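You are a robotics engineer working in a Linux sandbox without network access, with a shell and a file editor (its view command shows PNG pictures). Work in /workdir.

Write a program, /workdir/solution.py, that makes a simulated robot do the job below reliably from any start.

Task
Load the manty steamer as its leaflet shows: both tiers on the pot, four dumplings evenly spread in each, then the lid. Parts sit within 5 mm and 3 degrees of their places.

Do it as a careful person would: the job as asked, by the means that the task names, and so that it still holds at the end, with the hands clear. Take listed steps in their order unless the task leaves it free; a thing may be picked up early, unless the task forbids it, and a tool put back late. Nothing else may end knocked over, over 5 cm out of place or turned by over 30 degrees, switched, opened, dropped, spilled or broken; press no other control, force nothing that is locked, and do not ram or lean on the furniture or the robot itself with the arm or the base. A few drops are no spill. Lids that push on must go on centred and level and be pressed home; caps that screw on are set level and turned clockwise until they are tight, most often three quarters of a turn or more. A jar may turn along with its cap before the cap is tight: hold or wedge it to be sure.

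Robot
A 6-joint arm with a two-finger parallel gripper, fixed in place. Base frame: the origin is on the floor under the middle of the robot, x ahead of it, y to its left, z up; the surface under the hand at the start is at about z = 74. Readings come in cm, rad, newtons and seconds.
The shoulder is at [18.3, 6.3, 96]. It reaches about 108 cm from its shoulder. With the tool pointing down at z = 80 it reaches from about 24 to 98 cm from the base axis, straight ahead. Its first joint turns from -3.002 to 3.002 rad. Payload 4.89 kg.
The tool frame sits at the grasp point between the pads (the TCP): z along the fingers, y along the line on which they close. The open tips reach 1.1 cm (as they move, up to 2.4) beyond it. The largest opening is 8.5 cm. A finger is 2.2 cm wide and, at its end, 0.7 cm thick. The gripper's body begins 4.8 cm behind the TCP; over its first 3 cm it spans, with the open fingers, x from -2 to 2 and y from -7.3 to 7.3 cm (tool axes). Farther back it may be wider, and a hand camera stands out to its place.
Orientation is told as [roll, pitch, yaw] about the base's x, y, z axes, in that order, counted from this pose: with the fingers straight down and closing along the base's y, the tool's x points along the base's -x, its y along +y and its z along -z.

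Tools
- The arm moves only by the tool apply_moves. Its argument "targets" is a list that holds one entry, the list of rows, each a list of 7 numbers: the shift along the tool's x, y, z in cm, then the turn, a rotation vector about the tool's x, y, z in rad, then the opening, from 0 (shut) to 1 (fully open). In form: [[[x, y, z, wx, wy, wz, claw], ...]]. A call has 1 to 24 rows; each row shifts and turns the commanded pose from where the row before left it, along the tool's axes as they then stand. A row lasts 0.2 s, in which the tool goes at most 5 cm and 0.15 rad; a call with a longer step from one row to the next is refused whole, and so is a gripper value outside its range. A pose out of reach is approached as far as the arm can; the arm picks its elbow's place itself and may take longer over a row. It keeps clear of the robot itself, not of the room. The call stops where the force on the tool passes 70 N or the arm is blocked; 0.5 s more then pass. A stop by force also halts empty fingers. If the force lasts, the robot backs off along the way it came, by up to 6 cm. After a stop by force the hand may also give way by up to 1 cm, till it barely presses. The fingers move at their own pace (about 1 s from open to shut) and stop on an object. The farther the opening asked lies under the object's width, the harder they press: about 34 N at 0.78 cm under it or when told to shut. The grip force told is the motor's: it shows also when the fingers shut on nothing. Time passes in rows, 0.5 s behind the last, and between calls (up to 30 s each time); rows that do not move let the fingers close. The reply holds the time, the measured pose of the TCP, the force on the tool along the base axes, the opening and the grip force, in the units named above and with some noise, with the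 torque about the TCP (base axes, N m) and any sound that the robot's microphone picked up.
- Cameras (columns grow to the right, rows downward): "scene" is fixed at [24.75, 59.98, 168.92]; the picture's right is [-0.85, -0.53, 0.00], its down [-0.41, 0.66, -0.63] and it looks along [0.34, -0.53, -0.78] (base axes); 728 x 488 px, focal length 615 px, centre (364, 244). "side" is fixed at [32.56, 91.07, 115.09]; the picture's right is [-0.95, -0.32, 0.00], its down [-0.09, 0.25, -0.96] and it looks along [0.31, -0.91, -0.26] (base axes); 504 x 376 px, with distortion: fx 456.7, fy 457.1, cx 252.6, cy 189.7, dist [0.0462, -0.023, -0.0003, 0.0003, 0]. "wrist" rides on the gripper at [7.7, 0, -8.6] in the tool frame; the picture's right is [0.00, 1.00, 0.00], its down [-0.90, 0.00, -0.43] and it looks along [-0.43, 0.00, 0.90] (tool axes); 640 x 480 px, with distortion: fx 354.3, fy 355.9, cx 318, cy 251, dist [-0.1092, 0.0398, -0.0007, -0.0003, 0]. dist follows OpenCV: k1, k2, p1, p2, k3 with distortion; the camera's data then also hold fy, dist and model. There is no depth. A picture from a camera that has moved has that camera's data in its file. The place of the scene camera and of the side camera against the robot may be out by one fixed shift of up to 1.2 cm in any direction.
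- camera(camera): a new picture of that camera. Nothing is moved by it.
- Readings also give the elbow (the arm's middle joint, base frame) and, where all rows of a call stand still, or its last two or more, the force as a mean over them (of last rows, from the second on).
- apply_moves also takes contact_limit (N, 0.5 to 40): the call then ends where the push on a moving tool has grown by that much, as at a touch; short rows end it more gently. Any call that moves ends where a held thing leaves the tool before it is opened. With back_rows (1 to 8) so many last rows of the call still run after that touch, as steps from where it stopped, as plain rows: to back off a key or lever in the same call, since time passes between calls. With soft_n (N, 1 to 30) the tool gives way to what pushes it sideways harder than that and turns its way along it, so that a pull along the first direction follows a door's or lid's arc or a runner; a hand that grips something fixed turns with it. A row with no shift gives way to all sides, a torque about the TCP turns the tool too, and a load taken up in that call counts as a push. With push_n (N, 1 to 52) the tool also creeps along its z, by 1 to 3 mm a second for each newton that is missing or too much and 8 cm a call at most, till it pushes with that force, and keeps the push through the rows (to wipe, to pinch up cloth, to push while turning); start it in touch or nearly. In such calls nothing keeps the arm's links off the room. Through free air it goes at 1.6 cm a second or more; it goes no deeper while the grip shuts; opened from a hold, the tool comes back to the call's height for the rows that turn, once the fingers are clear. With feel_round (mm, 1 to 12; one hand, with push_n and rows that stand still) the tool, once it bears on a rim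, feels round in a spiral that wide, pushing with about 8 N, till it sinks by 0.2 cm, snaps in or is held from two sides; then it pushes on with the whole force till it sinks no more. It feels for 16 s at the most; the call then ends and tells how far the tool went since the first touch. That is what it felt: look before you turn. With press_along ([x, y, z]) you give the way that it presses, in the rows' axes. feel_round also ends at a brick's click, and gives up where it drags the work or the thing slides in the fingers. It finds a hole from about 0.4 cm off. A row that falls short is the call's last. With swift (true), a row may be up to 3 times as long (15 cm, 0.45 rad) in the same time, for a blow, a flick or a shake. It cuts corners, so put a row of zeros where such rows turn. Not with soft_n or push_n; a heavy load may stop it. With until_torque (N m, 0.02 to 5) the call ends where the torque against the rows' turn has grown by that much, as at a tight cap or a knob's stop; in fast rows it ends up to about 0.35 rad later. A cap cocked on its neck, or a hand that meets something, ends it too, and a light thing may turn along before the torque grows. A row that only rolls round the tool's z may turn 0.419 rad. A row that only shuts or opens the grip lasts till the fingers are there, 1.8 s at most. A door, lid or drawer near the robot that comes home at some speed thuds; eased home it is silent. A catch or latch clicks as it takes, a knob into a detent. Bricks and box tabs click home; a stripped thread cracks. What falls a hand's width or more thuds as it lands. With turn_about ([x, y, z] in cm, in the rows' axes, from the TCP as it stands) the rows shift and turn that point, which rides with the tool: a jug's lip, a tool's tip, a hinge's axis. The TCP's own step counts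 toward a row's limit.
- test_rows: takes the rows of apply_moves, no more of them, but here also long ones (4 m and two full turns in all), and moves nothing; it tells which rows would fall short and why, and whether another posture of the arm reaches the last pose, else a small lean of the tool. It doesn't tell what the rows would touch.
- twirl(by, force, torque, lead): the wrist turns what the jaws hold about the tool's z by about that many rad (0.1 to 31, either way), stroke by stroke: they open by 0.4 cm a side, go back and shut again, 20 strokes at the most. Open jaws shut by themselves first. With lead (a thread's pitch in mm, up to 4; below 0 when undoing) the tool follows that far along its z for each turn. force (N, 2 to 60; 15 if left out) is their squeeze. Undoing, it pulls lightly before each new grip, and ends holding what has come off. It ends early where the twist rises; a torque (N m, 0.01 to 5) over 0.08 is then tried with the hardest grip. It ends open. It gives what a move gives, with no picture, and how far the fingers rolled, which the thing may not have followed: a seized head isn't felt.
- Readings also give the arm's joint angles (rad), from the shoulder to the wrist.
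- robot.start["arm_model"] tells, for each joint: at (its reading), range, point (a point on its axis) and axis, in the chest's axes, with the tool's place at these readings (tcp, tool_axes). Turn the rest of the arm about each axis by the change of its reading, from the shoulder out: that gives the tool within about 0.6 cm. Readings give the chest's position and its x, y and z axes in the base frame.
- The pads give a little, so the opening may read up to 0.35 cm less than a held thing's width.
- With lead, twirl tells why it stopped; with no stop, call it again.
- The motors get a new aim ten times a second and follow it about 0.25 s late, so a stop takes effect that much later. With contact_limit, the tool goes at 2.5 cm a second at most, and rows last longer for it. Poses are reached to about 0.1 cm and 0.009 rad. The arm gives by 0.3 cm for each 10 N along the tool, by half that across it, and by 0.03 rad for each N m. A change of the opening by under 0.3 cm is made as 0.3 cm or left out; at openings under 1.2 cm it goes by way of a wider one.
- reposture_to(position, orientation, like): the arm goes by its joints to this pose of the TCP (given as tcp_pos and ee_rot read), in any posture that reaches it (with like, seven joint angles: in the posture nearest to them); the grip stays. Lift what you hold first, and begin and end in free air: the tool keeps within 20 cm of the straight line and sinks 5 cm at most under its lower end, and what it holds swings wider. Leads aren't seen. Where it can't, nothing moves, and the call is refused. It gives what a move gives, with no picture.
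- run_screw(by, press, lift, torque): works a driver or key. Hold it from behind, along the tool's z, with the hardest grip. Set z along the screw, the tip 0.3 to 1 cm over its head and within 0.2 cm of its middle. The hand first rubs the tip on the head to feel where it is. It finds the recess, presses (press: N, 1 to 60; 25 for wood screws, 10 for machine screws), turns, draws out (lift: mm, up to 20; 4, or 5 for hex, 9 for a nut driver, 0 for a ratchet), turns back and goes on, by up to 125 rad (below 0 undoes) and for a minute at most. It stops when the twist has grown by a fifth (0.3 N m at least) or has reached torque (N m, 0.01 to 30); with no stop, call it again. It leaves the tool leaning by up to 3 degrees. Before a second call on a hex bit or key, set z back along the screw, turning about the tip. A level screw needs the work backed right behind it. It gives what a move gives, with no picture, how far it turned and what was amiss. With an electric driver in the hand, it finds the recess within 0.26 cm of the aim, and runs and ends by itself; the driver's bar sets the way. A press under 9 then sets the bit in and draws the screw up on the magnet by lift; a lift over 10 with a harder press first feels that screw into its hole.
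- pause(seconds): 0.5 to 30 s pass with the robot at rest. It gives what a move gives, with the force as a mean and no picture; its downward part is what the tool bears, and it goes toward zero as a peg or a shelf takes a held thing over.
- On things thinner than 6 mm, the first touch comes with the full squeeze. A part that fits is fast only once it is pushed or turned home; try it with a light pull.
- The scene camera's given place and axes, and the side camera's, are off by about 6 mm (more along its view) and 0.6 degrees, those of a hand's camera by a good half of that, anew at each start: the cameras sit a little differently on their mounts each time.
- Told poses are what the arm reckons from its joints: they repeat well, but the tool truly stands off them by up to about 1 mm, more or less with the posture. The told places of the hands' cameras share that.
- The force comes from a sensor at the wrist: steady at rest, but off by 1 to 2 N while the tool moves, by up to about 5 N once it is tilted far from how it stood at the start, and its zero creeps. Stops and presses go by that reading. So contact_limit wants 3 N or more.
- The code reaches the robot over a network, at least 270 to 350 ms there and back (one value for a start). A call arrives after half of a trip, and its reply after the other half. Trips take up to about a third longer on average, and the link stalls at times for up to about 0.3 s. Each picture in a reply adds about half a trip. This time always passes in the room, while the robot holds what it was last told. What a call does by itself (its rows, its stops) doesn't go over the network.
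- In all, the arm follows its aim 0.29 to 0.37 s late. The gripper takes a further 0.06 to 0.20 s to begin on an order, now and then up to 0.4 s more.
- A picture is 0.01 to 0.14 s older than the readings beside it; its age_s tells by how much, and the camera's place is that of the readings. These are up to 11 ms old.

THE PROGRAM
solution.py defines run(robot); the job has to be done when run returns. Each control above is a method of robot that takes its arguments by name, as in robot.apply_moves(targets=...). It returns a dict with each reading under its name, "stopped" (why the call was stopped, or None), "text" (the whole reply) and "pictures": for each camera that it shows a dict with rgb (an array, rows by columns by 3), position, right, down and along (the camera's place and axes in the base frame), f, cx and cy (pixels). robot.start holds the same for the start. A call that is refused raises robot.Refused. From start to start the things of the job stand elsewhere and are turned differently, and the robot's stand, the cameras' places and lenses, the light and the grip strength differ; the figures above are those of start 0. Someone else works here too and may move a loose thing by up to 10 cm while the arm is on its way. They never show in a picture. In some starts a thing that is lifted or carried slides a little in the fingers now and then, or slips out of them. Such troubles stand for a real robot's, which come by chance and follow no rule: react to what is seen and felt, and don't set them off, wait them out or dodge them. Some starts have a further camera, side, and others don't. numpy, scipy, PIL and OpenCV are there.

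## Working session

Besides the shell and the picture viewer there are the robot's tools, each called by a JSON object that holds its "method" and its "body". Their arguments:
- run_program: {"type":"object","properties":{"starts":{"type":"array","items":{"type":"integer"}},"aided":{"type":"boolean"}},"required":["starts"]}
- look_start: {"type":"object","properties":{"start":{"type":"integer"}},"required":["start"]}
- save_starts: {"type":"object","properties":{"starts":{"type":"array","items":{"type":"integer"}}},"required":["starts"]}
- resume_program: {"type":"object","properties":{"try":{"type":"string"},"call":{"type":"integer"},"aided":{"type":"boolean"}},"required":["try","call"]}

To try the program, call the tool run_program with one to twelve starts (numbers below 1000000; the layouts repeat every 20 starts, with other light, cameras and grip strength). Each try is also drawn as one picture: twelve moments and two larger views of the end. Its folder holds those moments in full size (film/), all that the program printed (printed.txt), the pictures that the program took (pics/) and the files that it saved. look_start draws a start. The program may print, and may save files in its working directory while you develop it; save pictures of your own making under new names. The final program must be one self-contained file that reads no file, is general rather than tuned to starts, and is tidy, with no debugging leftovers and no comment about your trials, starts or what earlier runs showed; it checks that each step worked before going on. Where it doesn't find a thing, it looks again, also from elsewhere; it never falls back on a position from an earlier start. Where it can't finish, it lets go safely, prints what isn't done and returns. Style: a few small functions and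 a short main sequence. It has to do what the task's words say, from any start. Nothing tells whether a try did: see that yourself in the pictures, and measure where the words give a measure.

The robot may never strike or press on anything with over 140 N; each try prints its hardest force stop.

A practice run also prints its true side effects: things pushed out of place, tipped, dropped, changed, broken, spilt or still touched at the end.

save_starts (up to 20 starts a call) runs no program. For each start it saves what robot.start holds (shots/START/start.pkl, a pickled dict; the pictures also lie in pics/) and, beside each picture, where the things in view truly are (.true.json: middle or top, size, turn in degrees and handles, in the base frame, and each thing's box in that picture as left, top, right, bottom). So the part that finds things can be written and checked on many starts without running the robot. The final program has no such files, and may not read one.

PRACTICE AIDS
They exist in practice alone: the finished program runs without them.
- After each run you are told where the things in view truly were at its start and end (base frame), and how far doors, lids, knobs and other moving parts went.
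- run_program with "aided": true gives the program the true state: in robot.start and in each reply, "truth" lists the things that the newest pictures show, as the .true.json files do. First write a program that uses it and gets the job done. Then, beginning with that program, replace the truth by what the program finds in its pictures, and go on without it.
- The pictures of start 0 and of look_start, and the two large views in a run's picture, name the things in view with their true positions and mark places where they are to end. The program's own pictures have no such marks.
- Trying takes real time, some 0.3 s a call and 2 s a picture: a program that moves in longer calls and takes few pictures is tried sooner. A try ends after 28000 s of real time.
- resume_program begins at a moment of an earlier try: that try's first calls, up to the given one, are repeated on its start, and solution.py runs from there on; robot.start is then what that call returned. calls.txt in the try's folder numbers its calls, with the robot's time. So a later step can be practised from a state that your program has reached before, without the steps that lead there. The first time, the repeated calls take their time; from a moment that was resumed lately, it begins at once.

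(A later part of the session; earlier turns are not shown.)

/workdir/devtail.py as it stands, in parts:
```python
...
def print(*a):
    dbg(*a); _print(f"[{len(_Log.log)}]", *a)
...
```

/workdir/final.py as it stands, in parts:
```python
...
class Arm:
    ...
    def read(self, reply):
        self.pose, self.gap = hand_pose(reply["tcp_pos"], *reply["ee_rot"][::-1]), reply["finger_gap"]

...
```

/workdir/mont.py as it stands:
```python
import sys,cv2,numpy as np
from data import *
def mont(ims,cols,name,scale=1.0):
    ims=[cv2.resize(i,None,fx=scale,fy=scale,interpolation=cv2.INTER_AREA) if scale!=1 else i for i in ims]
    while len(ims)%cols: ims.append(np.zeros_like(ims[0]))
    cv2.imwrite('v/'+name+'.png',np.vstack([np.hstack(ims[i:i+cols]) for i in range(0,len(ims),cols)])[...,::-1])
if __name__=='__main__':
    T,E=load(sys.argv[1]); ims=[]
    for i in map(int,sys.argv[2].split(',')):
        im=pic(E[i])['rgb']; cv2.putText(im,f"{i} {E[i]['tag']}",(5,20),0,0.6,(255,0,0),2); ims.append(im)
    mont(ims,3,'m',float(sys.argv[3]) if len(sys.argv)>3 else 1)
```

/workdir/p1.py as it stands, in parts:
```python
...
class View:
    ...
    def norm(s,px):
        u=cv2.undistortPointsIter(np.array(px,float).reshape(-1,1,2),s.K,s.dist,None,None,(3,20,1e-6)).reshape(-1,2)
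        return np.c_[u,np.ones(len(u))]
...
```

{"method": "run_program", "body": {"starts": [81,82,83,84,85,86,87,88,89,90,91,92]}}

```text
start 81: the program ran to its end; ended at 529 s after 253 calls; force stops 0; side effects: none; picture: runs/028_start81/film.png
truly, at the start (base frame, cm): steamer pot middle [55.5, -24.7, 78.2], turned -87.0 degrees; steamer tier middle [35.8, 7.6, 76.8], turned -92.0 degrees; frozen dumpling middle [38.9, -34.4, 76.9], turned -133.0 degrees; frozen dumpling middle [39.9, -43.8, 76.9], turned 96.0 degrees; frozen dumpling middle [39.6, -52.2, 76.9], turned -176.0 degrees; frozen dumpling middle [40.6, -65.3, 76.2], turned -143.0 degrees; steamer tier middle [56.8, 9.4, 76.8], turned -93.0 degrees; frozen dumpling middle [29.5, -35.2, 76.9], turned 14.0 degrees; frozen dumpling middle [31.5, -43.1, 76.9], turned 139.0 degrees; frozen dumpling middle [31.8, -52.2, 76.9], turned 12.0 degrees; frozen dumpling middle [26.0, -62.8, 76.2], turned 29.0 degrees; steamer lid middle [57.8, -51.0, 76.9], turned 159.0 degrees; dumpling board middle [35.7, -48.5, 74.6], turned -90.0 degrees; kefir jar lid middle [47.0, -78.2, 74.7], turned 90.0 degrees
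truly, at the end (base frame, cm): steamer pot middle [55.5, -24.7, 78.2], turned -87.0 degrees; steamer tier middle [55.5, -24.6, 88.9], turned -88.0 degrees; frozen dumpling middle [59.0, -27.9, 83.6], turned -113.0 degrees; frozen dumpling middle [52.5, -28.2, 83.6], turned 26.0 degrees; frozen dumpling middle [52.0, -21.6, 83.6], turned -145.0 degrees; frozen dumpling middle [59.1, -27.9, 88.2], turned -86.0 degrees; steamer tier middle [55.5, -24.7, 84.3], turned -87.0 degrees; frozen dumpling middle [58.7, -21.3, 88.2], turned -46.0 degrees; frozen dumpling middle [52.1, -21.5, 88.2], turned 156.0 degrees; frozen dumpling middle [58.7, -21.3, 83.6], turned -38.0 degrees; frozen dumpling middle [52.4, -28.1, 88.2], turned -113.0 degrees; steamer lid middle [55.6, -24.7, 93.6], turned -169.0 degrees; bun box leaflet middle [86.4, -36.0, 88.3], turned -90.0 degrees
truly, parts that move: light switch rocker turns from -7 (shut) to 7 (open) degrees: 7 at the start, 7 to 7 on the way, 7 at the end; pink bun box left inner wall turns from 90 (shut) to 0 (open) degrees: 0 at the start, 0 to 0 on the way, 0 at the end; pink bun box left wall top turns from 90 (shut) to 0 (open) degrees: 0 at the start, 0 to 0 on the way, 0 at the end; pink bun box right front ear turns from 90 (shut) to 0 (open) degrees: -0 at the start, -0 to -0 on the way, -0 at the end; pink bun box right outer wall turns from 90 (shut) to 0 (open) degrees: 0 at the start, 0 to 0 on the way, 0 at the end; pink bun box right wall top turns from 90 (shut) to 0 (open) degrees: 0 at the start, 0 to 0 on the way, 0 at the end
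[80] Setback: the dumpling is no longer where it was.
[205] Setback: it has slipped out of the fingers.

start 82: the program ran to its end; ended at 467 s after 249 calls; force stops 0; side effects: none; picture: runs/028_start82/film.png
truly, at the start (base frame, cm): steamer pot middle [70.4, -19.1, 78.2], turned 8.0 degrees; steamer tier middle [51.2, 8.0, 76.8], turned -87.0 degrees; frozen dumpling middle [56.0, -35.4, 76.9], turned -72.0 degrees; frozen dumpling middle [57.1, -44.8, 76.9], turned 44.0 degrees; frozen dumpling middle [54.6, -52.2, 76.9], turned -176.0 degrees; frozen dumpling middle [56.0, -62.5, 76.9], turned 39.0 degrees; steamer tier middle [75.9, 2.6, 76.8], turned -178.0 degrees; frozen dumpling middle [46.8, -37.4, 76.9], turned -82.0 degrees; frozen dumpling middle [46.8, -44.8, 76.9], turned -35.0 degrees; frozen dumpling middle [46.8, -52.2, 76.9], turned 12.0 degrees; frozen dumpling middle [41.0, -64.3, 75.7], turned -76.0 degrees; steamer lid middle [74.5, -44.2, 76.9], turned 160.0 degrees; checked towel middle [56.9, 32.2, 76.0], its own corners [[53.9, 39.1, 74.1], [66.3, 34.1, 74.1], [68.5, 24.7, 74.1], [46.6, 30.2, 74.2]], 22% lying open; steamer leaflet middle [98.0, 12.1, 88.3], turned -87.0 degrees
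truly, at the end (base frame, cm): steamer pot middle [70.4, -19.1, 78.2], turned 8.0 degrees; steamer tier middle [70.4, -19.1, 88.9], turned -172.0 degrees; frozen dumpling middle [73.3, -15.5, 83.6], turned -152.0 degrees; frozen dumpling middle [74.2, -22.0, 83.6], turned 74.0 degrees; frozen dumpling middle [66.8, -16.4, 83.6], turned -176.0 degrees; frozen dumpling middle [67.7, -22.8, 83.6], turned 155.0 degrees; steamer tier middle [70.5, -19.1, 84.3], turned -173.0 degrees; frozen dumpling middle [73.4, -15.4, 88.2], turned 33.0 degrees; frozen dumpling middle [74.2, -22.0, 88.2], turned -15.0 degrees; frozen dumpling middle [66.7, -16.3, 88.2], turned 41.0 degrees; frozen dumpling middle [67.6, -22.9, 88.2], turned 73.0 degrees; steamer lid middle [70.6, -19.2, 93.6], turned -160.0 degrees

start 83: the program ran to its end; ended at 454 s after 227 calls; force stops 0; side effects: none; picture: runs/028_start83/film.png
truly, at the start (base frame, cm): steamer pot middle [69.6, -15.8, 78.2], turned -89.0 degrees; steamer tier middle [51.8, 11.3, 76.8], turned -95.0 degrees; frozen dumpling middle [54.6, -32.4, 76.9], turned 90.0 degrees; frozen dumpling middle [54.6, -39.8, 76.9], turned 137.0 degrees; frozen dumpling middle [54.6, -47.2, 76.9], turned -176.0 degrees; frozen dumpling middle [60.4, -59.2, 75.7], turned -74.0 degrees; steamer tier middle [75.2, 13.3, 76.8], turned -95.0 degrees; frozen dumpling middle [41.4, -32.2, 76.3], turned 102.0 degrees; frozen dumpling middle [46.8, -39.8, 76.9], turned -35.0 degrees; frozen dumpling middle [46.8, -47.2, 76.9], turned 12.0 degrees; frozen dumpling middle [44.1, -58.1, 76.9], turned -35.0 degrees; steamer lid middle [74.3, -43.7, 76.9], turned -97.0 degrees; dumpling board middle [50.7, -43.5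, 74.6], turned -90.0 degrees
truly, at the end (base frame, cm): steamer pot middle [69.6, -15.8, 78.2], turned -89.0 degrees; steamer tier middle [69.7, -16.0, 88.9], turned -89.0 degrees; frozen dumpling middle [66.5, -19.3, 83.6], turned -170.0 degrees; frozen dumpling middle [72.8, -12.5, 83.6], turned 58.0 degrees; frozen dumpling middle [66.3, -12.8, 83.6], turned -176.0 degrees; frozen dumpling middle [66.3, -12.8, 88.2], turned -54.0 degrees; steamer tier middle [69.7, -16.0, 84.3], turned -89.0 degrees; frozen dumpling middle [73.1, -19.1, 83.6], turned 65.0 degrees; frozen dumpling middle [73.1, -19.2, 88.2], turned -15.0 degrees; frozen dumpling middle [66.5, -19.3, 88.2], turned 123.0 degrees; frozen dumpling middle [72.8, -12.5, 88.2], turned 85.0 degrees; steamer lid middle [69.6, -16.0, 93.6], turned -65.0 degrees
truly, parts that move: light switch rocker turns from -7 (shut) to 7 (open) degrees: 7 at the start, 7 to 7 on the way, 7 at the end; pink bun box right front ear turns from 90 (shut) to 0 (open) degrees: -0 at the start, -0 to -0 on the way, -0 at the end

start 84: the program ran to its end; ended at 499 s after 257 calls; force stops 0; side effects: none; picture: runs/028_start84/film.png
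truly, at the start (base frame, cm): steamer pot middle [53.6, -29.0, 78.2], turned -84.0 degrees; steamer tier middle [42.0, -2.5, 76.8], turned -90.0 degrees; frozen dumpling middle [44.6, -47.4, 76.9], turned 90.0 degrees; frozen dumpling middle [44.6, -54.8, 76.9], turned 137.0 degrees; frozen dumpling middle [45.0, -64.0, 76.9], turned -75.0 degrees; frozen dumpling middle [47.7, -72.6, 76.9], turned 50.0 degrees; steamer tier middle [65.8, -1.7, 76.8], turned -8.0 degrees; frozen dumpling middle [32.0, -42.5, 76.2], turned 1.0 degrees; frozen dumpling middle [33.0, -52.3, 76.9], turned 90.0 degrees; frozen dumpling middle [36.8, -62.2, 76.9], turned 12.0 degrees; frozen dumpling middle [35.6, -71.7, 76.9], turned -132.0 degrees; steamer lid middle [65.4, -56.5, 76.9], turned -23.0 degrees
truly, at the end (base frame, cm): steamer pot middle [53.6, -29.0, 78.2], turned -84.0 degrees; steamer tier middle [53.5, -29.0, 84.3], turned -85.0 degrees; frozen dumpling middle [57.2, -31.9, 83.6], turned 110.0 degrees; frozen dumpling middle [50.6, -32.5, 83.6], turned -103.0 degrees; frozen dumpling middle [50.0, -26.2, 83.6], turned -46.0 degrees; frozen dumpling middle [57.2, -32.0, 88.2], turned 80.0 degrees; steamer tier middle [53.4, -29.1, 88.9], turned -85.0 degrees; frozen dumpling middle [50.0, -26.2, 88.2], turned 8.0 degrees; frozen dumpling middle [56.4, -25.3, 83.6], turned 31.0 degrees; frozen dumpling middle [56.4, -25.5, 88.2], turned -38.0 degrees; frozen dumpling middle [50.6, -32.7, 88.2], turned -1.0 degrees; steamer lid middle [53.4, -29.1, 93.6], turned -17.0 degrees
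truly, parts that move: pink bun box right front ear turns from 90 (shut) to 0 (open) degrees: -0 at the start, -0 to -0 on the way, -0 at the end; light switch rocker turns from -7 (shut) to 7 (open) degrees: 7 at the start, 7 to 7 on the way, 7 at the end; pink bun box left inner wall turns from 90 (shut) to 0 (open) degrees: 0 at the start, 0 to 0 on the way, 0 at the end; pink bun box left wall top turns from 90 (shut) to 0 (open) degrees: 0 at the start, 0 to 0 on the way, 0 at the end
[104] Setback: the fingers have missed the dumpling.

start 85: the program ran to its end; ended at 570 s after 289 calls; force stops 0; side effects: none; picture: runs/028_start85/film.png
truly, at the start (base frame, cm): steamer pot middle [68.3, -14.5, 78.2], turned -90.0 degrees; steamer tier middle [56.7, 11.7, 76.8], turned -87.0 degrees; frozen dumpling middle [54.9, -31.3, 76.9], turned 154.0 degrees; frozen dumpling middle [59.2, -39.8, 76.9], turned 139.0 degrees; frozen dumpling middle [59.5, -47.2, 76.9], turned -174.0 degrees; frozen dumpling middle [58.0, -60.4, 76.2], turned 105.0 degrees; steamer tier middle [79.6, 13.8, 76.8], turned -90.0 degrees; frozen dumpling middle [47.8, -31.9, 76.9], turned 167.0 degrees; frozen dumpling middle [48.6, -41.2, 76.9], turned -149.0 degrees; frozen dumpling middle [50.7, -50.1, 76.9], turned -163.0 degrees; frozen dumpling middle [48.2, -60.1, 76.3], turned 21.0 degrees; steamer lid middle [78.9, -46.3, 76.9], turned -70.0 degrees; dumpling board middle [55.4, -43.6, 74.6], turned -88.0 degrees
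truly, at the end (base frame, cm): steamer pot middle [68.3, -14.5, 78.2], turned -90.0 degrees; steamer tier middle [68.2, -14.4, 84.3], turned -90.0 degrees; frozen dumpling middle [65.0, -11.1, 83.6], turned 144.0 degrees; frozen dumpling middle [71.6, -11.2, 83.6], turned -125.0 degrees; frozen dumpling middle [65.0, -17.8, 88.2], turned -65.0 degrees; frozen dumpling middle [71.6, -17.9, 88.2], turned 146.0 degrees; steamer tier middle [68.2, -14.4, 88.9], turned -90.0 degrees; frozen dumpling middle [65.1, -17.7, 83.6], turned 127.0 degrees; frozen dumpling middle [71.6, -17.7, 83.6], turned -139.0 degrees; frozen dumpling middle [65.1, -11.1, 88.2], turned -153.0 degrees; frozen dumpling middle [71.7, -11.2, 88.2], turned 173.0 degrees; steamer lid middle [68.3, -14.5, 93.6], turned -40.0 degrees
truly, parts that move: pink bun box left front ear turns from 90 (shut) to 0 (open) degrees: -0 at the start, -0 to -0 on the way, -0 at the end; light switch rocker turns from -7 (shut) to 7 (open) degrees: 7 at the start, 7 to 7 on the way, 7 at the end
[68] Setback: the fingers have missed the dumpling.
[102] Setback: it has slipped out of the fingers.

start 86: the program ran to its end; ended at 440 s after 226 calls; force stops 0; side effects: none; picture: runs/028_start86/film.png
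truly, at the start (base frame, cm): steamer pot middle [47.7, -18.9, 78.2], turned -89.0 degrees; steamer tier middle [36.8, 7.5, 76.8], turned -88.0 degrees; frozen dumpling middle [39.6, -37.4, 76.9], turned 90.0 degrees; frozen dumpling middle [42.3, -44.5, 76.9], turned 165.0 degrees; frozen dumpling middle [39.6, -52.2, 76.9], turned -176.0 degrees; frozen dumpling middle [35.8, -62.4, 76.9], turned 25.0 degrees; steamer tier middle [60.0, 9.8, 76.8], turned -88.0 degrees; frozen dumpling middle [32.2, -34.1, 76.9], turned 84.0 degrees; frozen dumpling middle [31.1, -43.4, 76.9], turned 131.0 degrees; frozen dumpling middle [28.5, -52.8, 76.9], turned 87.0 degrees; frozen dumpling middle [25.8, -61.7, 76.2], turned 8.0 degrees; steamer lid middle [61.7, -50.1, 76.9], turned -113.0 degrees; dumpling board middle [35.7, -48.5, 74.6], turned -90.0 degrees
truly, at the end (base frame, cm): steamer pot middle [47.7, -18.9, 78.2], turned -89.0 degrees; steamer tier middle [47.7, -19.0, 84.3], turned -88.0 degrees; frozen dumpling middle [51.1, -22.2, 83.6], turned 110.0 degrees; frozen dumpling middle [44.4, -22.4, 83.6], turned 95.0 degrees; frozen dumpling middle [44.3, -15.9, 83.6], turned -146.0 degrees; frozen dumpling middle [44.4, -22.4, 88.2], turned -25.0 degrees; steamer tier middle [47.7, -19.1, 88.9], turned -88.0 degrees; frozen dumpling middle [44.3, -15.8, 88.2], turned 103.0 degrees; frozen dumpling middle [50.8, -15.5, 83.6], turned -109.0 degrees; frozen dumpling middle [51.0, -22.2, 88.2], turned 127.0 degrees; frozen dumpling middle [50.8, -15.6, 88.2], turned -121.0 degrees; steamer lid middle [47.7, -19.1, 93.6], turned -81.0 degrees
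truly, parts that move: light switch rocker turns from -7 (shut) to 7 (open) degrees: 7 at the start, 7 to 7 on the way, 7 at the end; pink bun box left inner wall turns from 90 (shut) to 0 (open) degrees: 0 at the start, 0 to 0 on the way, 0 at the end; pink bun box left outer wall turns from 90 (shut) to 0 (open) degrees: 0 at the start, 0 to 0 on the way, 0 at the end

start 87: the program ran to its end; ended at 497 s after 263 calls; force stops 0; side effects: none; picture: runs/028_start87/film.png
truly, at the start (base frame, cm): steamer pot middle [69.0, -18.1, 78.2], turned -18.0 degrees; steamer tier middle [52.4, 8.6, 76.8], turned -89.0 degrees; frozen dumpling middle [57.7, -38.0, 76.9], turned 159.0 degrees; frozen dumpling middle [59.3, -45.3, 76.3], turned -87.0 degrees; frozen dumpling middle [53.3, -52.1, 76.9], turned -178.0 degrees; frozen dumpling middle [54.7, -62.8, 76.9], turned 80.0 degrees; steamer tier middle [73.0, 7.5, 76.8], turned -90.0 degrees; frozen dumpling middle [45.0, -34.0, 76.9], turned 19.0 degrees; frozen dumpling middle [44.2, -42.3, 76.9], turned -73.0 degrees; frozen dumpling middle [45.5, -51.9, 76.9], turned 10.0 degrees; frozen dumpling middle [46.4, -64.7, 76.3], turned -96.0 degrees; steamer lid middle [73.5, -51.7, 76.9], turned -4.0 degrees; dumpling board middle [49.5, -48.3, 74.6], turned -92.0 degrees
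truly, at the end (base frame, cm): steamer pot middle [69.0, -18.1, 78.2], turned -18.0 degrees; steamer tier middle [69.1, -18.2, 88.9], turned -17.0 degrees; frozen dumpling middle [73.4, -15.9, 88.2], turned -121.0 degrees; frozen dumpling middle [66.9, -13.9, 83.6], turned -147.0 degrees; frozen dumpling middle [65.0, -20.3, 83.6], turned -87.0 degrees; frozen dumpling middle [71.3, -22.3, 88.2], turned 60.0 degrees; steamer tier middle [69.1, -18.1, 84.3], turned -17.0 degrees; frozen dumpling middle [73.3, -15.9, 83.6], turned 100.0 degrees; frozen dumpling middle [71.3, -22.2, 83.6], turned -74.0 degrees; frozen dumpling middle [65.1, -20.3, 88.2], turned 106.0 degrees; frozen dumpling middle [67.0, -14.1, 88.2], turned -66.0 degrees; steamer lid middle [69.1, -18.2, 93.6], turned 39.0 degrees
truly, parts that move: pink bun box right front ear turns from 90 (shut) to 0 (open) degrees: -0 at the start, -0 to -0 on the way, -0 at the end

start 88: the program ran to its end; ended at 464 s after 243 calls; force stops 0; side effects: none; picture: runs/028_start88/film.png
truly, at the start (base frame, cm): steamer pot middle [62.1, -15.0, 78.2], turned -173.0 degrees; steamer tier middle [51.6, 10.2, 76.8], turned -87.0 degrees; frozen dumpling middle [55.0, -30.8, 76.9], turned -107.0 degrees; frozen dumpling middle [57.7, -39.5, 76.9], turned 23.0 degrees; frozen dumpling middle [53.6, -46.8, 76.9], turned 179.0 degrees; frozen dumpling middle [57.0, -54.0, 76.9], turned -164.0 degrees; steamer tier middle [75.7, 6.8, 76.8], turned -179.0 degrees; frozen dumpling middle [41.4, -28.3, 76.3], turned 43.0 degrees; frozen dumpling middle [46.4, -38.8, 76.9], turned -40.0 degrees; frozen dumpling middle [45.8, -46.1, 76.9], turned 7.0 degrees; frozen dumpling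 middle [45.4, -56.2, 76.9], turned -160.0 degrees; steamer lid middle [75.1, -38.9, 76.9], turned -70.0 degrees; checked towel middle [56.9, 37.2, 76.0], its own corners [[53.9, 44.1, 74.1], [66.3, 39.2, 74.1], [68.5, 29.7, 74.1], [46.6, 35.2, 74.2]], 22% lying open
truly, at the end (base frame, cm): steamer pot middle [62.1, -15.0, 78.2], turned -173.0 degrees; steamer tier middle [62.1, -14.9, 88.9], turned -173.0 degrees; frozen dumpling middle [65.0, -11.3, 83.6], turned -27.0 degrees; frozen dumpling middle [58.4, -12.1, 83.6], turned 81.0 degrees; frozen dumpling middle [65.0, -11.3, 88.2], turned -80.0 degrees; frozen dumpling middle [58.4, -12.1, 88.2], turned -144.0 degrees; steamer tier middle [62.0, -15.0, 84.3], turned -173.0 degrees; frozen dumpling middle [65.8, -17.9, 83.6], turned 8.0 degrees; frozen dumpling middle [59.1, -18.6, 83.6], turned 70.0 degrees; frozen dumpling middle [65.8, -17.9, 88.2], turned 28.0 degrees; frozen dumpling middle [59.3, -18.6, 88.2], turned -40.0 degrees; steamer lid middle [62.1, -14.9, 93.6], turned -63.0 degrees
truly, parts that move: pink bun box right front ear turns from 90 (shut) to 0 (open) degrees: -0 at the start, -0 to -0 on the way, -0 at the end
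[95] Setback: the dumpling is no longer where it was.

start 89: the program ran to its end; ended at 496 s after 243 calls; force stops 0; side effects: none; picture: runs/028_start89/film.png
truly, at the start (base frame, cm): steamer pot middle [50.4, -14.2, 78.2], turned -93.0 degrees; steamer tier middle [41.1, 12.6, 76.8], turned -87.0 degrees; frozen dumpling middle [42.8, -32.5, 76.9], turned 95.0 degrees; frozen dumpling middle [43.5, -39.9, 76.9], turned 142.0 degrees; frozen dumpling middle [44.2, -47.2, 76.9], turned -171.0 degrees; frozen dumpling middle [47.1, -59.6, 76.4], turned 114.0 degrees; steamer tier middle [63.7, 16.0, 76.8], turned -90.0 degrees; frozen dumpling middle [35.1, -33.2, 76.9], turned -77.0 degrees; frozen dumpling middle [35.7, -40.6, 76.9], turned -30.0 degrees; frozen dumpling middle [36.4, -48.0, 76.9], turned 17.0 degrees; frozen dumpling middle [33.6, -58.9, 76.9], turned 173.0 degrees; steamer lid middle [63.8, -41.5, 76.9], turned -104.0 degrees
truly, at the end (base frame, cm): steamer pot middle [50.4, -14.2, 78.2], turned -93.0 degrees; steamer tier middle [50.2, -14.2, 84.3], turned -92.0 degrees; frozen dumpling middle [53.6, -17.7, 83.6], turned 85.0 degrees; frozen dumpling middle [53.7, -11.0, 83.6], turned -137.0 degrees; frozen dumpling middle [53.7, -17.8, 88.2], turned -175.0 degrees; frozen dumpling middle [53.8, -11.1, 88.2], turned -122.0 degrees; steamer tier middle [50.3, -14.4, 88.9], turned -92.0 degrees; frozen dumpling middle [47.0, -17.5, 83.6], turned 25.0 degrees; frozen dumpling middle [47.1, -10.9, 83.6], turned -9.0 degrees; frozen dumpling middle [47.1, -10.9, 88.2], turned 25.0 degrees; frozen dumpling middle [47.0, -17.6, 88.2], turned -67.0 degrees; steamer lid middle [50.3, -14.4, 93.6], turned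 -76.0 degrees
truly, parts that move: light switch rocker turns from -7 (shut) to 7 (open) degrees: 7 at the start, 7 to 7 on the way, 7 at the end
[149] Setback: it has slipped out of the fingers.

start 90: the program ran to its end; ended at 552 s after 309 calls; force stops 0; side effects: none; picture: runs/028_start90/film.png
truly, at the start (base frame, cm): steamer pot middle [70.9, -7.2, 78.2], turned 178.0 degrees; steamer tier middle [56.4, 18.6, 76.8], turned -94.0 degrees; frozen dumpling middle [57.5, -26.9, 76.9], turned 92.0 degrees; frozen dumpling middle [57.7, -34.3, 76.9], turned 139.0 degrees; frozen dumpling middle [57.9, -41.7, 76.9], turned -174.0 degrees; frozen dumpling middle [63.8, -54.2, 75.7], turned 143.0 degrees; steamer tier middle [81.2, 16.1, 76.8], turned -171.0 degrees; frozen dumpling middle [49.4, -21.8, 76.3], turned 116.0 degrees; frozen dumpling middle [49.9, -34.5, 76.9], turned -33.0 degrees; frozen dumpling middle [50.1, -41.9, 76.9], turned 14.0 degrees; frozen dumpling middle [56.2, -48.6, 76.9], turned -70.0 degrees; steamer lid middle [81.1, -32.5, 76.9], turned -116.0 degrees; dumpling board middle [53.9, -38.1, 74.6], turned -88.0 degrees; kefir jar lid middle [67.0, -68.2, 74.7], turned 90.0 degrees
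truly, at the end (base frame, cm): steamer pot middle [70.9, -7.2, 78.2], turned 178.0 degrees; steamer tier middle [70.8, -7.1, 88.9], turned 178.0 degrees; frozen dumpling middle [74.4, -3.9, 83.6], turned -179.0 degrees; frozen dumpling middle [74.1, -10.7, 83.6], turned 140.0 degrees; frozen dumpling middle [67.7, -3.8, 83.6], turned -95.0 degrees; frozen dumpling middle [74.4, -3.9, 88.2], turned -118.0 degrees; steamer tier middle [70.9, -7.3, 84.3], turned 178.0 degrees; frozen dumpling middle [67.6, -10.2, 88.2], turned -125.0 degrees; frozen dumpling middle [74.1, -10.6, 88.2], turned -34.0 degrees; frozen dumpling middle [67.7, -3.7, 88.2], turned 25.0 degrees; frozen dumpling middle [67.5, -10.3, 83.6], turned 29.0 degrees; steamer lid middle [70.8, -7.1, 93.6], turned -119.0 degrees
truly, parts that move: light switch rocker turns from -7 (shut) to 7 (open) degrees: 7 at the start, 7 to 7 on the way, 7 at the end; pink bun box front wall turns from 90 (shut) to 0 (open) degrees: 0 at the start, 0 to 0 on the way, 0 at the end
[215] Setback: what looked like a dumpling is none.

start 91: the program ran to its end; ended at 443 s after 221 calls; force stops 0; side effects: none; picture: runs/028_start91/film.png
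truly, at the start (base frame, cm): steamer pot middle [64.2, -8.2, 78.2], turned -92.0 degrees; steamer tier middle [51.1, 18.1, 76.8], turned -93.0 degrees; frozen dumpling middle [54.9, -27.2, 76.9], turned 22.0 degrees; frozen dumpling middle [52.9, -35.4, 76.9], turned 136.0 degrees; frozen dumpling middle [52.8, -42.8, 76.9], turned -177.0 degrees; frozen dumpling middle [51.8, -55.5, 76.3], turned 8.0 degrees; steamer tier middle [74.2, 19.7, 76.8], turned -90.0 degrees; frozen dumpling middle [48.0, -28.0, 76.9], turned 174.0 degrees; frozen dumpling middle [42.6, -35.8, 76.9], turned 74.0 degrees; frozen dumpling middle [45.0, -42.6, 76.9], turned 11.0 degrees; frozen dumpling middle [43.1, -55.1, 76.4], turned 26.0 degrees; steamer lid middle [74.2, -37.0, 76.9], turned 45.0 degrees; dumpling board middle [49.0, -39.0, 74.6], turned -91.0 degrees
truly, at the end (base frame, cm): steamer pot middle [64.2, -8.2, 78.2], turned -92.0 degrees; steamer tier middle [64.2, -8.1, 84.3], turned -92.0 degrees; frozen dumpling middle [67.5, -11.6, 83.6], turned -59.0 degrees; frozen dumpling middle [60.8, -11.4, 83.6], turned -134.0 degrees; frozen dumpling middle [67.7, -5.1, 83.6], turned -97.0 degrees; frozen dumpling middle [67.8, -5.0, 88.2], turned 141.0 degrees; steamer tier middle [64.3, -8.2, 88.9], turned -92.0 degrees; frozen dumpling middle [61.1, -4.8, 83.6], turned 174.0 degrees; frozen dumpling middle [67.6, -11.6, 88.2], turned 84.0 degrees; frozen dumpling middle [61.1, -4.8, 88.2], turned 22.0 degrees; frozen dumpling middle [61.0, -11.3, 88.2], turned 159.0 degrees; steamer lid middle [64.2, -8.2, 93.6], turned 44.0 degrees
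truly, parts that move: pink bun box right front ear turns from 90 (shut) to 0 (open) degrees: -0 at the start, -0 to -0 on the way, -0 at the end; pink bun box right wall top turns from 90 (shut) to 0 (open) degrees: 0 at the start, 0 to 0 on the way, 0 at the end; light switch rocker turns from -7 (shut) to 7 (open) degrees: 7 at the start, 7 to 7 on the way, 7 at the end; pink bun box left inner wall turns from 90 (shut) to 0 (open) degrees: 0 at the start, 0 to 0 on the way, 0 at the end; pink bun box left wall top turns from 90 (shut) to 0 (open) degrees: 0 at the start, 0 to 0 on the way, 0 at the end

start 92: the program ran to its end; ended at 476 s after 233 calls; force stops 0; side effects: none; picture: runs/028_start92/film.png
truly, at the start (base frame, cm): steamer pot middle [53.0, -23.7, 78.2], turned -93.0 degrees; steamer tier middle [42.6, 3.8, 76.8], turned -92.0 degrees; frozen dumpling middle [44.6, -42.4, 76.9], turned 90.0 degrees; frozen dumpling middle [46.6, -48.5, 76.9], turned -173.0 degrees; frozen dumpling middle [44.6, -57.2, 76.9], turned -176.0 degrees; frozen dumpling middle [50.3, -64.4, 76.3], turned 138.0 degrees; steamer tier middle [65.8, 3.7, 76.8], turned -81.0 degrees; frozen dumpling middle [34.7, -37.1, 76.3], turned -162.0 degrees; frozen dumpling middle [34.5, -46.1, 76.9], turned 147.0 degrees; frozen dumpling middle [36.8, -57.2, 76.9], turned 12.0 degrees; frozen dumpling middle [36.8, -64.6, 76.9], turned 59.0 degrees; steamer lid middle [61.8, -48.6, 76.9], turned 100.0 degrees; dumpling board middle [40.7, -53.5, 74.6], turned -90.0 degrees
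truly, at the end (base frame, cm): steamer pot middle [53.0, -23.7, 78.2], turned -93.0 degrees; steamer tier middle [53.1, -23.7, 84.3], turned -93.0 degrees; frozen dumpling middle [49.9, -20.2, 83.6], turned 100.0 degrees; frozen dumpling middle [56.6, -20.5, 83.6], turned -72.0 degrees; frozen dumpling middle [56.2, -27.2, 83.6], turned 174.0 degrees; frozen dumpling middle [49.4, -26.9, 88.2], turned -2.0 degrees; steamer tier middle [53.0, -23.8, 88.9], turned -93.0 degrees; frozen dumpling middle [56.1, -27.3, 88.2], turned -141.0 degrees; frozen dumpling middle [49.5, -26.9, 83.6], turned 77.0 degrees; frozen dumpling middle [49.9, -20.3, 88.2], turned 31.0 degrees; frozen dumpling middle [56.5, -20.6, 88.2], turned 178.0 degrees; steamer lid middle [53.1, -23.7, 93.6], turned 127.0 degrees
truly, parts that move: light switch rocker turns from -7 (shut) to 7 (open) degrees: 7 at the start, 7 to 7 on the way, 7 at the end; pink bun box left inner wall turns from 90 (shut) to 0 (open) degrees: 0 at the start, 0 to 0 on the way, 0 at the end; pink bun box left outer wall turns from 90 (shut) to 0 (open) degrees: 0 at the start, 0 to 0 on the way, 0 at the end; pink bun box front wall turns from 90 (shut) to 0 (open) degrees: 0 at the start, 0 to 0 on the way, 0 at the end
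```

```bash
cd /workdir && cat > chk.py <<'E'
import sys,numpy as np
# line: start | pot x y yaw | tier x y yaw ; tier x y yaw | lid x y | dumplings x y ...
for line in sys.stdin:
    if not line.strip(): continue
    n,p,t,l,d=line.split('|')
    p=np.array(p.split(),float); t=np.array(t.replace(';',' ').split(),float).reshape(-1,3); l=np.array(l.split(),float); d=np.array(d.split(),float).reshape(-1,2)
    a=np.radians(p[2]); R=np.array([[np.cos(a),-np.sin(a)],[np.sin(a),np.cos(a)]])
    P=np.array([(3.3,3.3),(3.3,-3.3),(-3.3,3.3),(-3.3,-3.3)])@R.T+p[:2]
    E=np.linalg.norm(d[:,None]-P,axis=2)
    print(n,'tiers mm',(10*np.linalg.norm(t[:,:2]-p[:2],axis=1)).round(1),'deg',((t[:,2]-p[2]+90)%180-90),'lid mm %.1f'%(10*np.linalg.norm(l-p[:2])),'dumplings max mm %.1f'%(10*E.min(1).max()),'per place',np.bincount(E.argmin(1)))
E
python3 chk.py <<'E'
81|55.5 -24.7 -87|55.5 -24.6 -88;55.5 -24.7 -87|55.6 -24.7|59.0 -27.9 52.5 -28.2 52.0 -21.6 59.1 -27.9 58.7 -21.3 52.1 -21.5 58.7 -21.3 52.4 -28.1
82|70.4 -19.1 8|70.4 -19.1 -172;70.5 -19.1 -173|70.6 -19.2|73.3 -15.5 74.2 -22.0 66.8 -16.4 67.7 -22.8 73.4 -15.4 74.2 -22.0 66.7 -16.3 67.6 -22.9
83|69.6 -15.8 -89|69.7 -16.0 -89;69.7 -16.0 -89|69.6 -16.0|66.5 -19.3 72.8 -12.5 66.3 -12.8 66.3 -12.8 73.1 -19.1 73.1 -19.2 66.5 -19.3 72.8 -12.5
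84|53.6 -29.0 -84|53.5 -29.0 -85;53.4 -29.1 -85|53.4 -29.1|57.2 -31.9 50.6 -32.5 50.0 -26.2 57.2 -32.0 50.0 -26.2 56.4 -25.3 56.4 -25.5 50.6 -32.7
85|68.3 -14.5 -90|68.2 -14.4 -90;68.2 -14.4 -90|68.3 -14.5|65.0 -11.1 71.6 -11.2 65.0 -17.8 71.6 -17.9 65.1 -17.7 71.6 -17.7 65.1 -11.1 71.7 -11.2
86|47.7 -18.9 -89|47.7 -19.0 -88;47.7 -19.1 -88|47.7 -19.1|51.1 -22.2 44.4 -22.4 44.3 -15.9 44.4 -22.4 44.3 -15.8 50.8 -15.5 51.0 -22.2 50.8 -15.6
87|69.0 -18.1 -18|69.1 -18.2 -17;69.1 -18.1 -17|69.1 -18.2|73.4 -15.9 66.9 -13.9 65.0 -20.3 71.3 -22.3 73.3 -15.9 71.3 -22.2 65.1 -20.3 67.0 -14.1
88|62.1 -15.0 -173|62.1 -14.9 -173;62.0 -15.0 -173|62.1 -14.9|65.0 -11.3 58.4 -12.1 65.0 -11.3 58.4 -12.1 65.8 -17.9 59.1 -18.6 65.8 -17.9 59.3 -18.6
89|50.4 -14.2 -93|50.2 -14.2 -92;50.3 -14.4 -92|50.3 -14.4|53.6 -17.7 53.7 -11.0 53.7 -17.8 53.8 -11.1 47.0 -17.5 47.1 -10.9 47.1 -10.9 47.0 -17.6
90|70.9 -7.2 178|70.8 -7.1 178;70.9 -7.3 178|70.8 -7.1|74.4 -3.9 74.1 -10.7 67.7 -3.8 74.4 -3.9 67.6 -10.2 74.1 -10.6 67.7 -3.7 67.5 -10.3
91|64.2 -8.2 -92|64.2 -8.1 -92;64.3 -8.2 -92|64.2 -8.2|67.5 -11.6 60.8 -11.4 67.7 -5.1 67.8 -5.0 61.1 -4.8 67.6 -11.6 61.1 -4.8 61.0 -11.3
92|53.0 -23.7 -93|53.1 -23.7 -93;53.0 -23.8 -93|53.1 -23.7|49.9 -20.2 56.6 -20.5 56.2 -27.2 49.4 -26.9 56.1 -27.3 49.5 -26.9 49.9 -20.3 56.5 -20.6
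E
awk '/^96 /{f=1} /^116 /{f=0} f' runs/028_start84/log.txt | cut -c1-170; echo; awk '/^60 /{f=1} /^80 /{f=0} f' runs/028_start85/log.txt | cut -c1-170; echo;  awk '/^190 /{f=1} /^250 /{f=0} f' runs/028_start90/log.txt | grep -v ">look$" | cut -c1-110
```

```text
81 tiers mm [1. 0.] deg [-1.  0.] lid mm 1.0 dumplings max mm 1.5 per place [2 2 2 2]
82 tiers mm [0. 1.] deg [ 0. -1.] lid mm 2.2 dumplings max mm 1.9 per place [2 2 2 2]
83 tiers mm [2.2 2.2] deg [0. 0.] lid mm 2.0 dumplings max mm 2.5 per place [2 2 2 2]
84 tiers mm [1.  2.2] deg [-1. -1.] lid mm 2.2 dumplings max mm 1.9 per place [2 2 2 2]
85 tiers mm [1.4 1.4] deg [0. 0.] lid mm 0.0 dumplings max mm 1.4 per place [2 2 2 2]
86 tiers mm [1. 2.] deg [1. 1.] lid mm 2.0 dumplings max mm 2.5 per place [2 2 2 2]
87 tiers mm [1.4 1. ] deg [1. 1.] lid mm 1.4 dumplings max mm 2.7 per place [2 2 2 2]
88 tiers mm [1. 1.] deg [0. 0.] lid mm 1.0 dumplings max mm 1.5 per place [2 2 2 2]
89 tiers mm [2.  2.2] deg [1. 1.] lid mm 2.2 dumplings max mm 2.9 per place [2 2 2 2]
90 tiers mm [1.4 1. ] deg [0. 0.] lid mm 1.4 dumplings max mm 2.2 per place [2 2 2 2]
91 tiers mm [1. 1.] deg [0. 0.] lid mm 0.0 dumplings max mm 2.3 per place [2 2 2 2]
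92 tiers mm [1. 1.] deg [0. 0.] lid mm 1.0 dumplings max mm 1.5 per place [2 2 2 2]
96 fill>locate>look_at>look
97 fill>pick_dumpling>dumpling_grasp>choose>reaches
98 fill>pick_dumpling>pick>drawn_in>reaches
99 fill>pick_dumpling>pick>drawn_in>reaches
100 fill>pick_dumpling>pick n=6 t=201.1 p=[45.02, -63.93, 84.17] r=[ -0.1  -0.1 -59.7] gap=6.08 F=[-0.3, 0.1, 1.0] M=[-0.01, -0.05, 0.03]
101 fill>pick_dumpling>pick>look
102 fill>pick_dumpling>pick>take n=4 t=205.3 p=[45.01, -63.9, 77.62] r=[ -0.1   0.  -60.2] gap=6.08 F=[-0.9, 0.0, 1.4] M=[0.01, -0.12, 0.03]
103 fill>pick_dumpling>pick>take>grip n=1 t=207.3 p=[45.01, -63.9, 77.63] r=[ -0.1  -0.1 -60.2] gap=0.0 F=[-1.0, 0.0, 1.4] M=[0.01, -0.14, 0.03]
104 fill>pick_dumpling>pick>take>grip n=1 t=209.5 p=[45.01, -63.9, 77.63] r=[ -0.1  -0.1 -60.2] gap=6.01 F=[-1.0, 0.1, 1.5] M=[0.0, -0.13, 0.03]
   # Setback: the fingers have missed the dumpling.
105 withdraw n=7 t=211.9 p=[44.94, -63.91, 104.01] r=[ -0.1  -0.1 -60.2] gap=6.04 F=[-0.5, -0.5, 0.9] M=[0.07, -0.06, 0.02]
106 locate>look_at>drawn_in>reaches
107 locate>look_at n=11 t=215.5 p=[54.99, -29.8, 105.42] r=[  0.   -0.1 -28.2] gap=6.01 F=[-0.5, -1.1, 0.5] M=[0.13, -0.06, 0.03]
108 locate>look_at>look
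109 fill>locate>look_at>drawn_in>reaches
110 fill>locate>look_at>drawn_in>reaches
111 fill>locate>look_at n=13 t=221.1 p=[39.45, -66.74, 91.24] r=[  0.2   0.  -59.5] gap=6.01 F=[-0.4, -0.1, 0.4] M=[0.04, -0.05, 0.02]
112 fill>locate>look_at>look
113 fill>locate>look_at>drawn_in>reaches
114 fill>locate>look_at n=6 t=224.9 p=[47.55, -58.42, 91.33] r=[  0.1   0.  -50.9] gap=6.01 F=[-0.3, -1.0, 0.7] M=[0.12, -0.03, 0.03]
115 fill>locate>look_at>look

60 locate>look_at>look
61 fill>locate>look_at n=10 t=135.6 p=[52.48, -34.9, 91.33] r=[ -0.1  -0.1 -33.4] gap=6.05 F=[0.6, 0.0, 1.4] M=[0.0, 0.1, 0.0]
62 fill>locate>look_at>look
63 fill>pick_dumpling>dumpling_grasp>choose>reaches
64 fill>pick_dumpling>pick n=7 t=141.4 p=[47.72, -31.9, 84.37] r=[  0.    0.1 -49.9] gap=6.05 F=[0.3, 0.6, 1.7] M=[-0.1, 0.06, 0.02]
65 fill>pick_dumpling>pick>look
66 fill>pick_dumpling>pick>take n=4 t=145.7 p=[47.72, -31.86, 77.58] r=[  0.    0.1 -49.9] gap=6.05 F=[0.0, 0.3, 1.0] M=[-0.04, 0.02, 0.02]
67 fill>pick_dumpling>pick>take>grip n=1 t=147.8 p=[47.72, -31.86, 77.58] r=[  0.    0.  -49.9] gap=0.0 F=[0.1, 0.3, 0.8] M=[-0.03, 0.01, 0.01]
68 fill>pick_dumpling>pick>take>grip n=1 t=149.7 p=[47.73, -31.86, 77.6] r=[  0.1   0.  -49.9] gap=6.05 F=[0.3, 0.0, 0.9] M=[0.0, 0.06, 0.01]
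   # Setback: the fingers have missed the dumpling.
69 withdraw n=7 t=152.2 p=[47.87, -31.88, 103.99] r=[  0.1   0.  -49.9] gap=6.05 F=[0.8, -0.5, 0.7] M=[0.07, 0.12, 0.0]
70 locate>look_at n=10 t=155.3 p=[69.97, -14.8, 105.21] r=[  0.    0.3 -12.3] gap=6.05 F=[0.2, -0.5, 1.2] M=[0.06, 0.04, -0.01]
71 locate>look_at>look
72 fill>locate>look_at>drawn_in>reaches
73 fill>locate>look_at>drawn_in>reaches
74 fill>locate>look_at n=11 t=160.2 p=[63.69, -42.77, 91.32] r=[ -0.1  -0.2 -33.4] gap=6.05 F=[0.6, 0.4, 1.5] M=[-0.06, 0.1, 0.0]
75 fill>locate>look_at>look
76 fill>pick_dumpling>dumpling_grasp>choose>reaches
77 fill>pick_dumpling>pick>drawn_in>reaches
78 fill>pick_dumpling>pick n=7 t=164.9 p=[59.22, -39.73, 84.31] r=[  0.2   0.2 -50.3] gap=6.05 F=[0.5, -0.3, 0.5] M=[0.04, 0.09, 0.01]
79 fill>pick_dumpling>pick>look

190 fill>pick_dumpling>size_up>look_at>drawn_in>reaches would fall short: row 1, 2, 3, 4 (row 1: joint 3 at it
191 fill>pick_dumpling>size_up>look_at>drawn_in>reaches would fall short: row 1, 2, 3, 4 (row 1: joint 3 at it
192 fill>pick_dumpling>size_up>look_at>drawn_in>reaches would fall short: row 3, 4 (row 3: joint 3 at its end 
193 fill>pick_dumpling>size_up>look_at>drawn_in>reaches
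194 fill>pick_dumpling>size_up>look_at>drawn_in>reaches
195 fill>pick_dumpling>size_up>look_at>drawn_in>reaches
196 fill>pick_dumpling>size_up>look_at n=16 t=336.0 p=[52.0, -74.08, 95.97] r=[ 0.1  0.  52. ] gap=6.0 F=[0.2,
198 fill>pick_dumpling>size_up>look_at>drawn_in>reaches would fall short: row 2, 3, 4 (row 2: joint 3 at its e
199 fill>pick_dumpling>size_up>look_at>drawn_in>reaches would fall short: row 3, 4 (row 3: joint 3 at its end 
200 fill>pick_dumpling>size_up>look_at>drawn_in>reaches
201 fill>pick_dumpling>size_up>look_at>drawn_in>reaches
202 fill>pick_dumpling>size_up>look_at>drawn_in>reaches
203 fill>pick_dumpling>size_up>look_at n=18 t=342.9 p=[59.42, -70.52, 96.01] r=[  0.2  -0.3 -68.1] gap=6.0 F=[
205 fill>pick_dumpling>size_up>look_at>drawn_in>reaches would fall short: row 1, 2, 3, 4 (row 1: joint 3 at it
206 fill>pick_dumpling>size_up>look_at>drawn_in>reaches would fall short: row 1, 2, 3, 4 (row 1: joint 3 at it
207 fill>pick_dumpling>size_up>look_at>drawn_in>reaches would fall short: row 1, 2, 3, 4 (row 1: joint 3 at it
208 fill>pick_dumpling>size_up>look_at>drawn_in>reaches would fall short: row 1, 2, 3, 4 (row 1: joint 3 at it
209 fill>pick_dumpling>size_up>look_at>drawn_in>reaches would fall short: row 1, 2, 3, 4 (row 1: joint 3 at it
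210 fill>pick_dumpling>size_up>look_at>drawn_in>reaches would fall short: row 4 (row 4: joint 3 at its end (1 
211 fill>pick_dumpling>size_up>look_at>drawn_in>reaches
212 fill>pick_dumpling>size_up>look_at>drawn_in>reaches
213 fill>pick_dumpling>size_up>look_at>drawn_in>reaches
214 fill>pick_dumpling>size_up>look_at n=19 t=351.4 p=[59.73, -67.78, 96.04] r=[  0.   -0.3 171.4] gap=6.0 F=[
   # Setback: what looked like a dumpling is none.
216 withdraw n=3 t=354.1 p=[59.61, -67.61, 103.86] r=[  0.3   0.  171.5] gap=6.0 F=[0.4, -0.5, -0.8] M=[0.07, 
217 locate>look_at>drawn_in>reaches
218 locate>look_at n=24 t=360.4 p=[72.65, -7.42, 110.41] r=[ 0.4  0.1 -5.7] gap=6.0 F=[-0.4, -0.5, -0.3] M=[0.
219 locate>look_at n=2 t=361.9 p=[72.64, -7.45, 110.42] r=[ 0.3  0.1 -5.7] gap=6.0 F=[-0.2, -0.5, -0.3] M=[0.0
221 fill>locate>survey n=19 t=368.5 p=[35.1, -65.07, 117.97] r=[0.2 0.1 0.2] gap=8.47 F=[0.7, -0.2, -0.8] M=[0
223 fill>locate>survey>drawn_in>reaches
224 fill>locate>survey>drawn_in>reaches
225 fill>locate>survey n=11 t=373.0 p=[62.06, -44.98, 117.98] r=[-0.2 -0.1  0.1] gap=8.47 F=[-0.2, -0.6, -0.7]
227 fill>locate>survey>drawn_in>reaches
228 fill>locate>survey n=10 t=376.9 p=[68.12, -15.09, 118.06] r=[-0.2 -0.1  0.1] gap=8.47 F=[-0.1, -1.0, -0.9]
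230 fill>locate>survey n=11 t=380.7 p=[62.08, 20.05, 118.14] r=[0.3 0.1 0. ] gap=8.47 F=[0.3, -0.7, -0.7] M=[0
232 fill>locate>survey n=10 t=384.3 p=[35.04, 30.0, 118.03] r=[-0.2  0.   0. ] gap=8.47 F=[0.9, -0.8, -0.7] M=
234 fill>locate>look_at n=20 t=397.9 p=[54.0, -37.33, 95.76] r=[  0.3  -0.3 -34.8] gap=8.47 F=[0.3, -0.7, -0.5
236 fill>pick_dumpling>dumpling_grasp>choose>reaches
237 fill>pick_dumpling>pick n=7 t=403.9 p=[49.86, -34.4, 84.33] r=[  0.1   0.3 -49.6] gap=6.0 F=[0.4, -0.4, 0.
239 fill>pick_dumpling>pick>take n=4 t=408.1 p=[49.95, -34.47, 77.73] r=[  0.1   0.2 -50.1] gap=6.0 F=[0.8, -1
240 fill>pick_dumpling>pick>take>grip n=1 t=410.7 p=[49.96, -34.46, 77.74] r=[  0.1  -0.1 -50.1] gap=4.45 F=[0
241 fill>put_dumpling>dumpling_hand>choose>reaches
242 fill>put_dumpling>bring n=18 t=415.7 p=[74.17, -10.55, 94.16] r=[ -0.2   0.  -50.1] gap=4.45 F=[0.2, -0.7,
243 fill>put_dumpling>lower n=2 t=418.1 p=[74.11, -10.58, 90.81] r=[ -0.2  -0.1 -50.1] gap=4.45 F=[0.2, -0.7, 
244 fill>put_dumpling>lower n=19 t=421.4 p=[74.13, -10.56, 89.02] r=[  0.   -0.1 -50.1] gap=4.45 F=[0.3, -0.4,
245 fill>put_dumpling>leave>grip n=1 t=423.1 p=[74.13, -10.57, 89.02] r=[  0.    0.4 -50.1] gap=6.0 F=[-0.3, -
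246 fill>put_dumpling>leave n=3 t=424.7 p=[74.13, -10.57, 94.03] r=[  0.    0.4 -50.1] gap=6.0 F=[-0.3, -1.0, 
247 locate>look_at n=9 t=427.5 p=[72.47, -7.18, 109.95] r=[ 0.  -0.3 -5.6] gap=6.0 F=[-0.3, -0.7, -1.0] M=[0.0
249 fill>locate>look_at n=13 t=432.7 p=[53.93, -45.02, 96.07] r=[ -0.2   0.  -39.7] gap=6.0 F=[-0.1, -0.4, -0.
```

```bash
cd /workdir && cat lm.py | head -20; python3 lm.py 028_start84 96,101,112,115 0.6 4 && cp v/m.png v/m84.png; python3 lm.py 028_start85 62,65,71,75 0.6 4 && cp v/m.png v/m85.png; python3 -c "
import cv2,numpy as np
a,b=cv2.imread('v/m84.png'),cv2.imread('v/m85.png'); cv2.imwrite('v/miss.png',np.vstack([a,b]))"
```

```text
"""python3 lm.py run calls [scale] [cols]: montage of the logged pictures at these call numbers"""
import sys,pickle,cv2
from mont import mont
st,log=pickle.load(open(sys.argv[1]+'/log.pkl','rb')); ims=[]
for i in map(int,sys.argv[2].split(',')):
    im=cv2.imdecode(list(log[i-1][2]['pictures'].values())[0]['png'],1); cv2.putText(im,str(i),(5,20),0,0.7,(255,0,0),2); ims.append(im)
mont(ims,int(sys.argv[4]) if len(sys.argv)>4 else min(3,len(ims)),'m',float(sys.argv[3]) if len(sys.argv)>3 else 1)Traceback (most recent call last):
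  File "/workdir/lm.py", line 4, in <module>
    st,log=pickle.load(open(sys.argv[1]+'/log.pkl','rb')); ims=[]
                       ~~~~^^^^^^^^^^^^^^^^^^^^^^^^^^^^^
FileNotFoundError: [Errno 2] No such file or directory: '028_start84/log.pkl'
Traceback (most recent call last):
  File "/workdir/lm.py", line 4, in <module>
    st,log=pickle.load(open(sys.argv[1]+'/log.pkl','rb')); ims=[]
                       ~~~~^^^^^^^^^^^^^^^^^^^^^^^^^^^^^
FileNotFoundError: [Errno 2] No such file or directory: '028_start85/log.pkl'
[ WARN:0@0.006] global loadsave.cpp:275 findDecoder imread_('v/m84.png'): can't open/read file: check file path/integrity
[ WARN:0@0.006] global loadsave.cpp:275 findDecoder imread_('v/m85.png'): can't open/read file: check file path/integrity
Traceback (most recent call last):
  File "<string>", line 3, in <module>
    a,b=cv2.imread('v/m84.png'),cv2.imread('v/m85.png'); cv2.imwrite('v/miss.png',np.vstack([a,b]))
                                                         ~~~~~~~~~~~^^^^^^^^^^^^^^^^^^^^^^^^^^^^^^^
cv2.error: OpenCV(4.12.0) :-1: error: (-5:Bad argument) in function 'imwrite'
> Overload resolution failed:
>  - img data type = object is not supported
>  - Expected Ptr<cv::UMat> for argument 'img'
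```

```bash
cd /workdir && python3 lm.py runs/028_start84 96,101,112,115 0.6 4 && cp v/m.png v/m84.png; python3 lm.py runs/028_start85 62,65,71,75 0.6 4 && cp v/m.png v/m85.png; python3 -c "
import cv2,numpy as np
a,b=cv2.imread('v/m84.png'),cv2.imread('v/m85.png'); cv2.imwrite('v/miss.png',np.vstack([a,b]))"
```

```text
(no output)
```

View /workdir/v/miss.png

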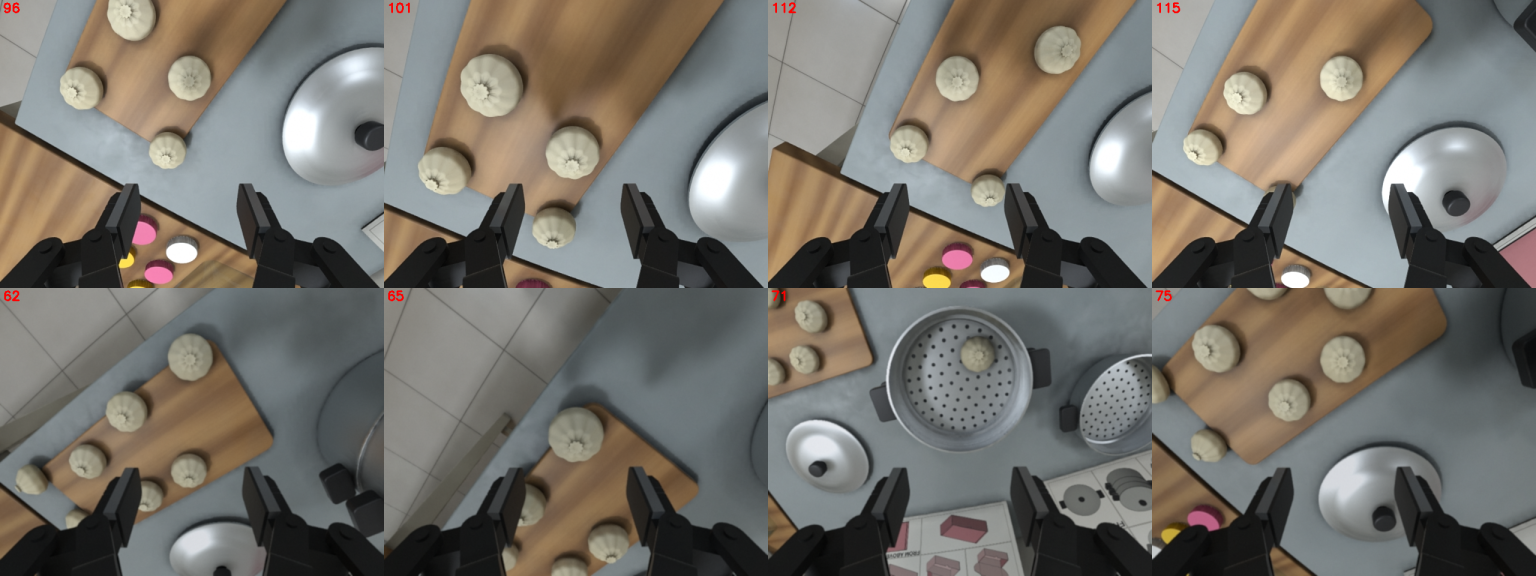

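```bash
cd /workdir && cp final.py solution.py && grep -n "dbg\|open(\|pickle\|inject\|truth\|REPLAY" solution.py; python3 -c "import ast;ast.parse(open('solution.py').read())"; md5sum solution.py
```

```text
6f0b5d2022f5037d6b46abec9f976355  solution.py
```

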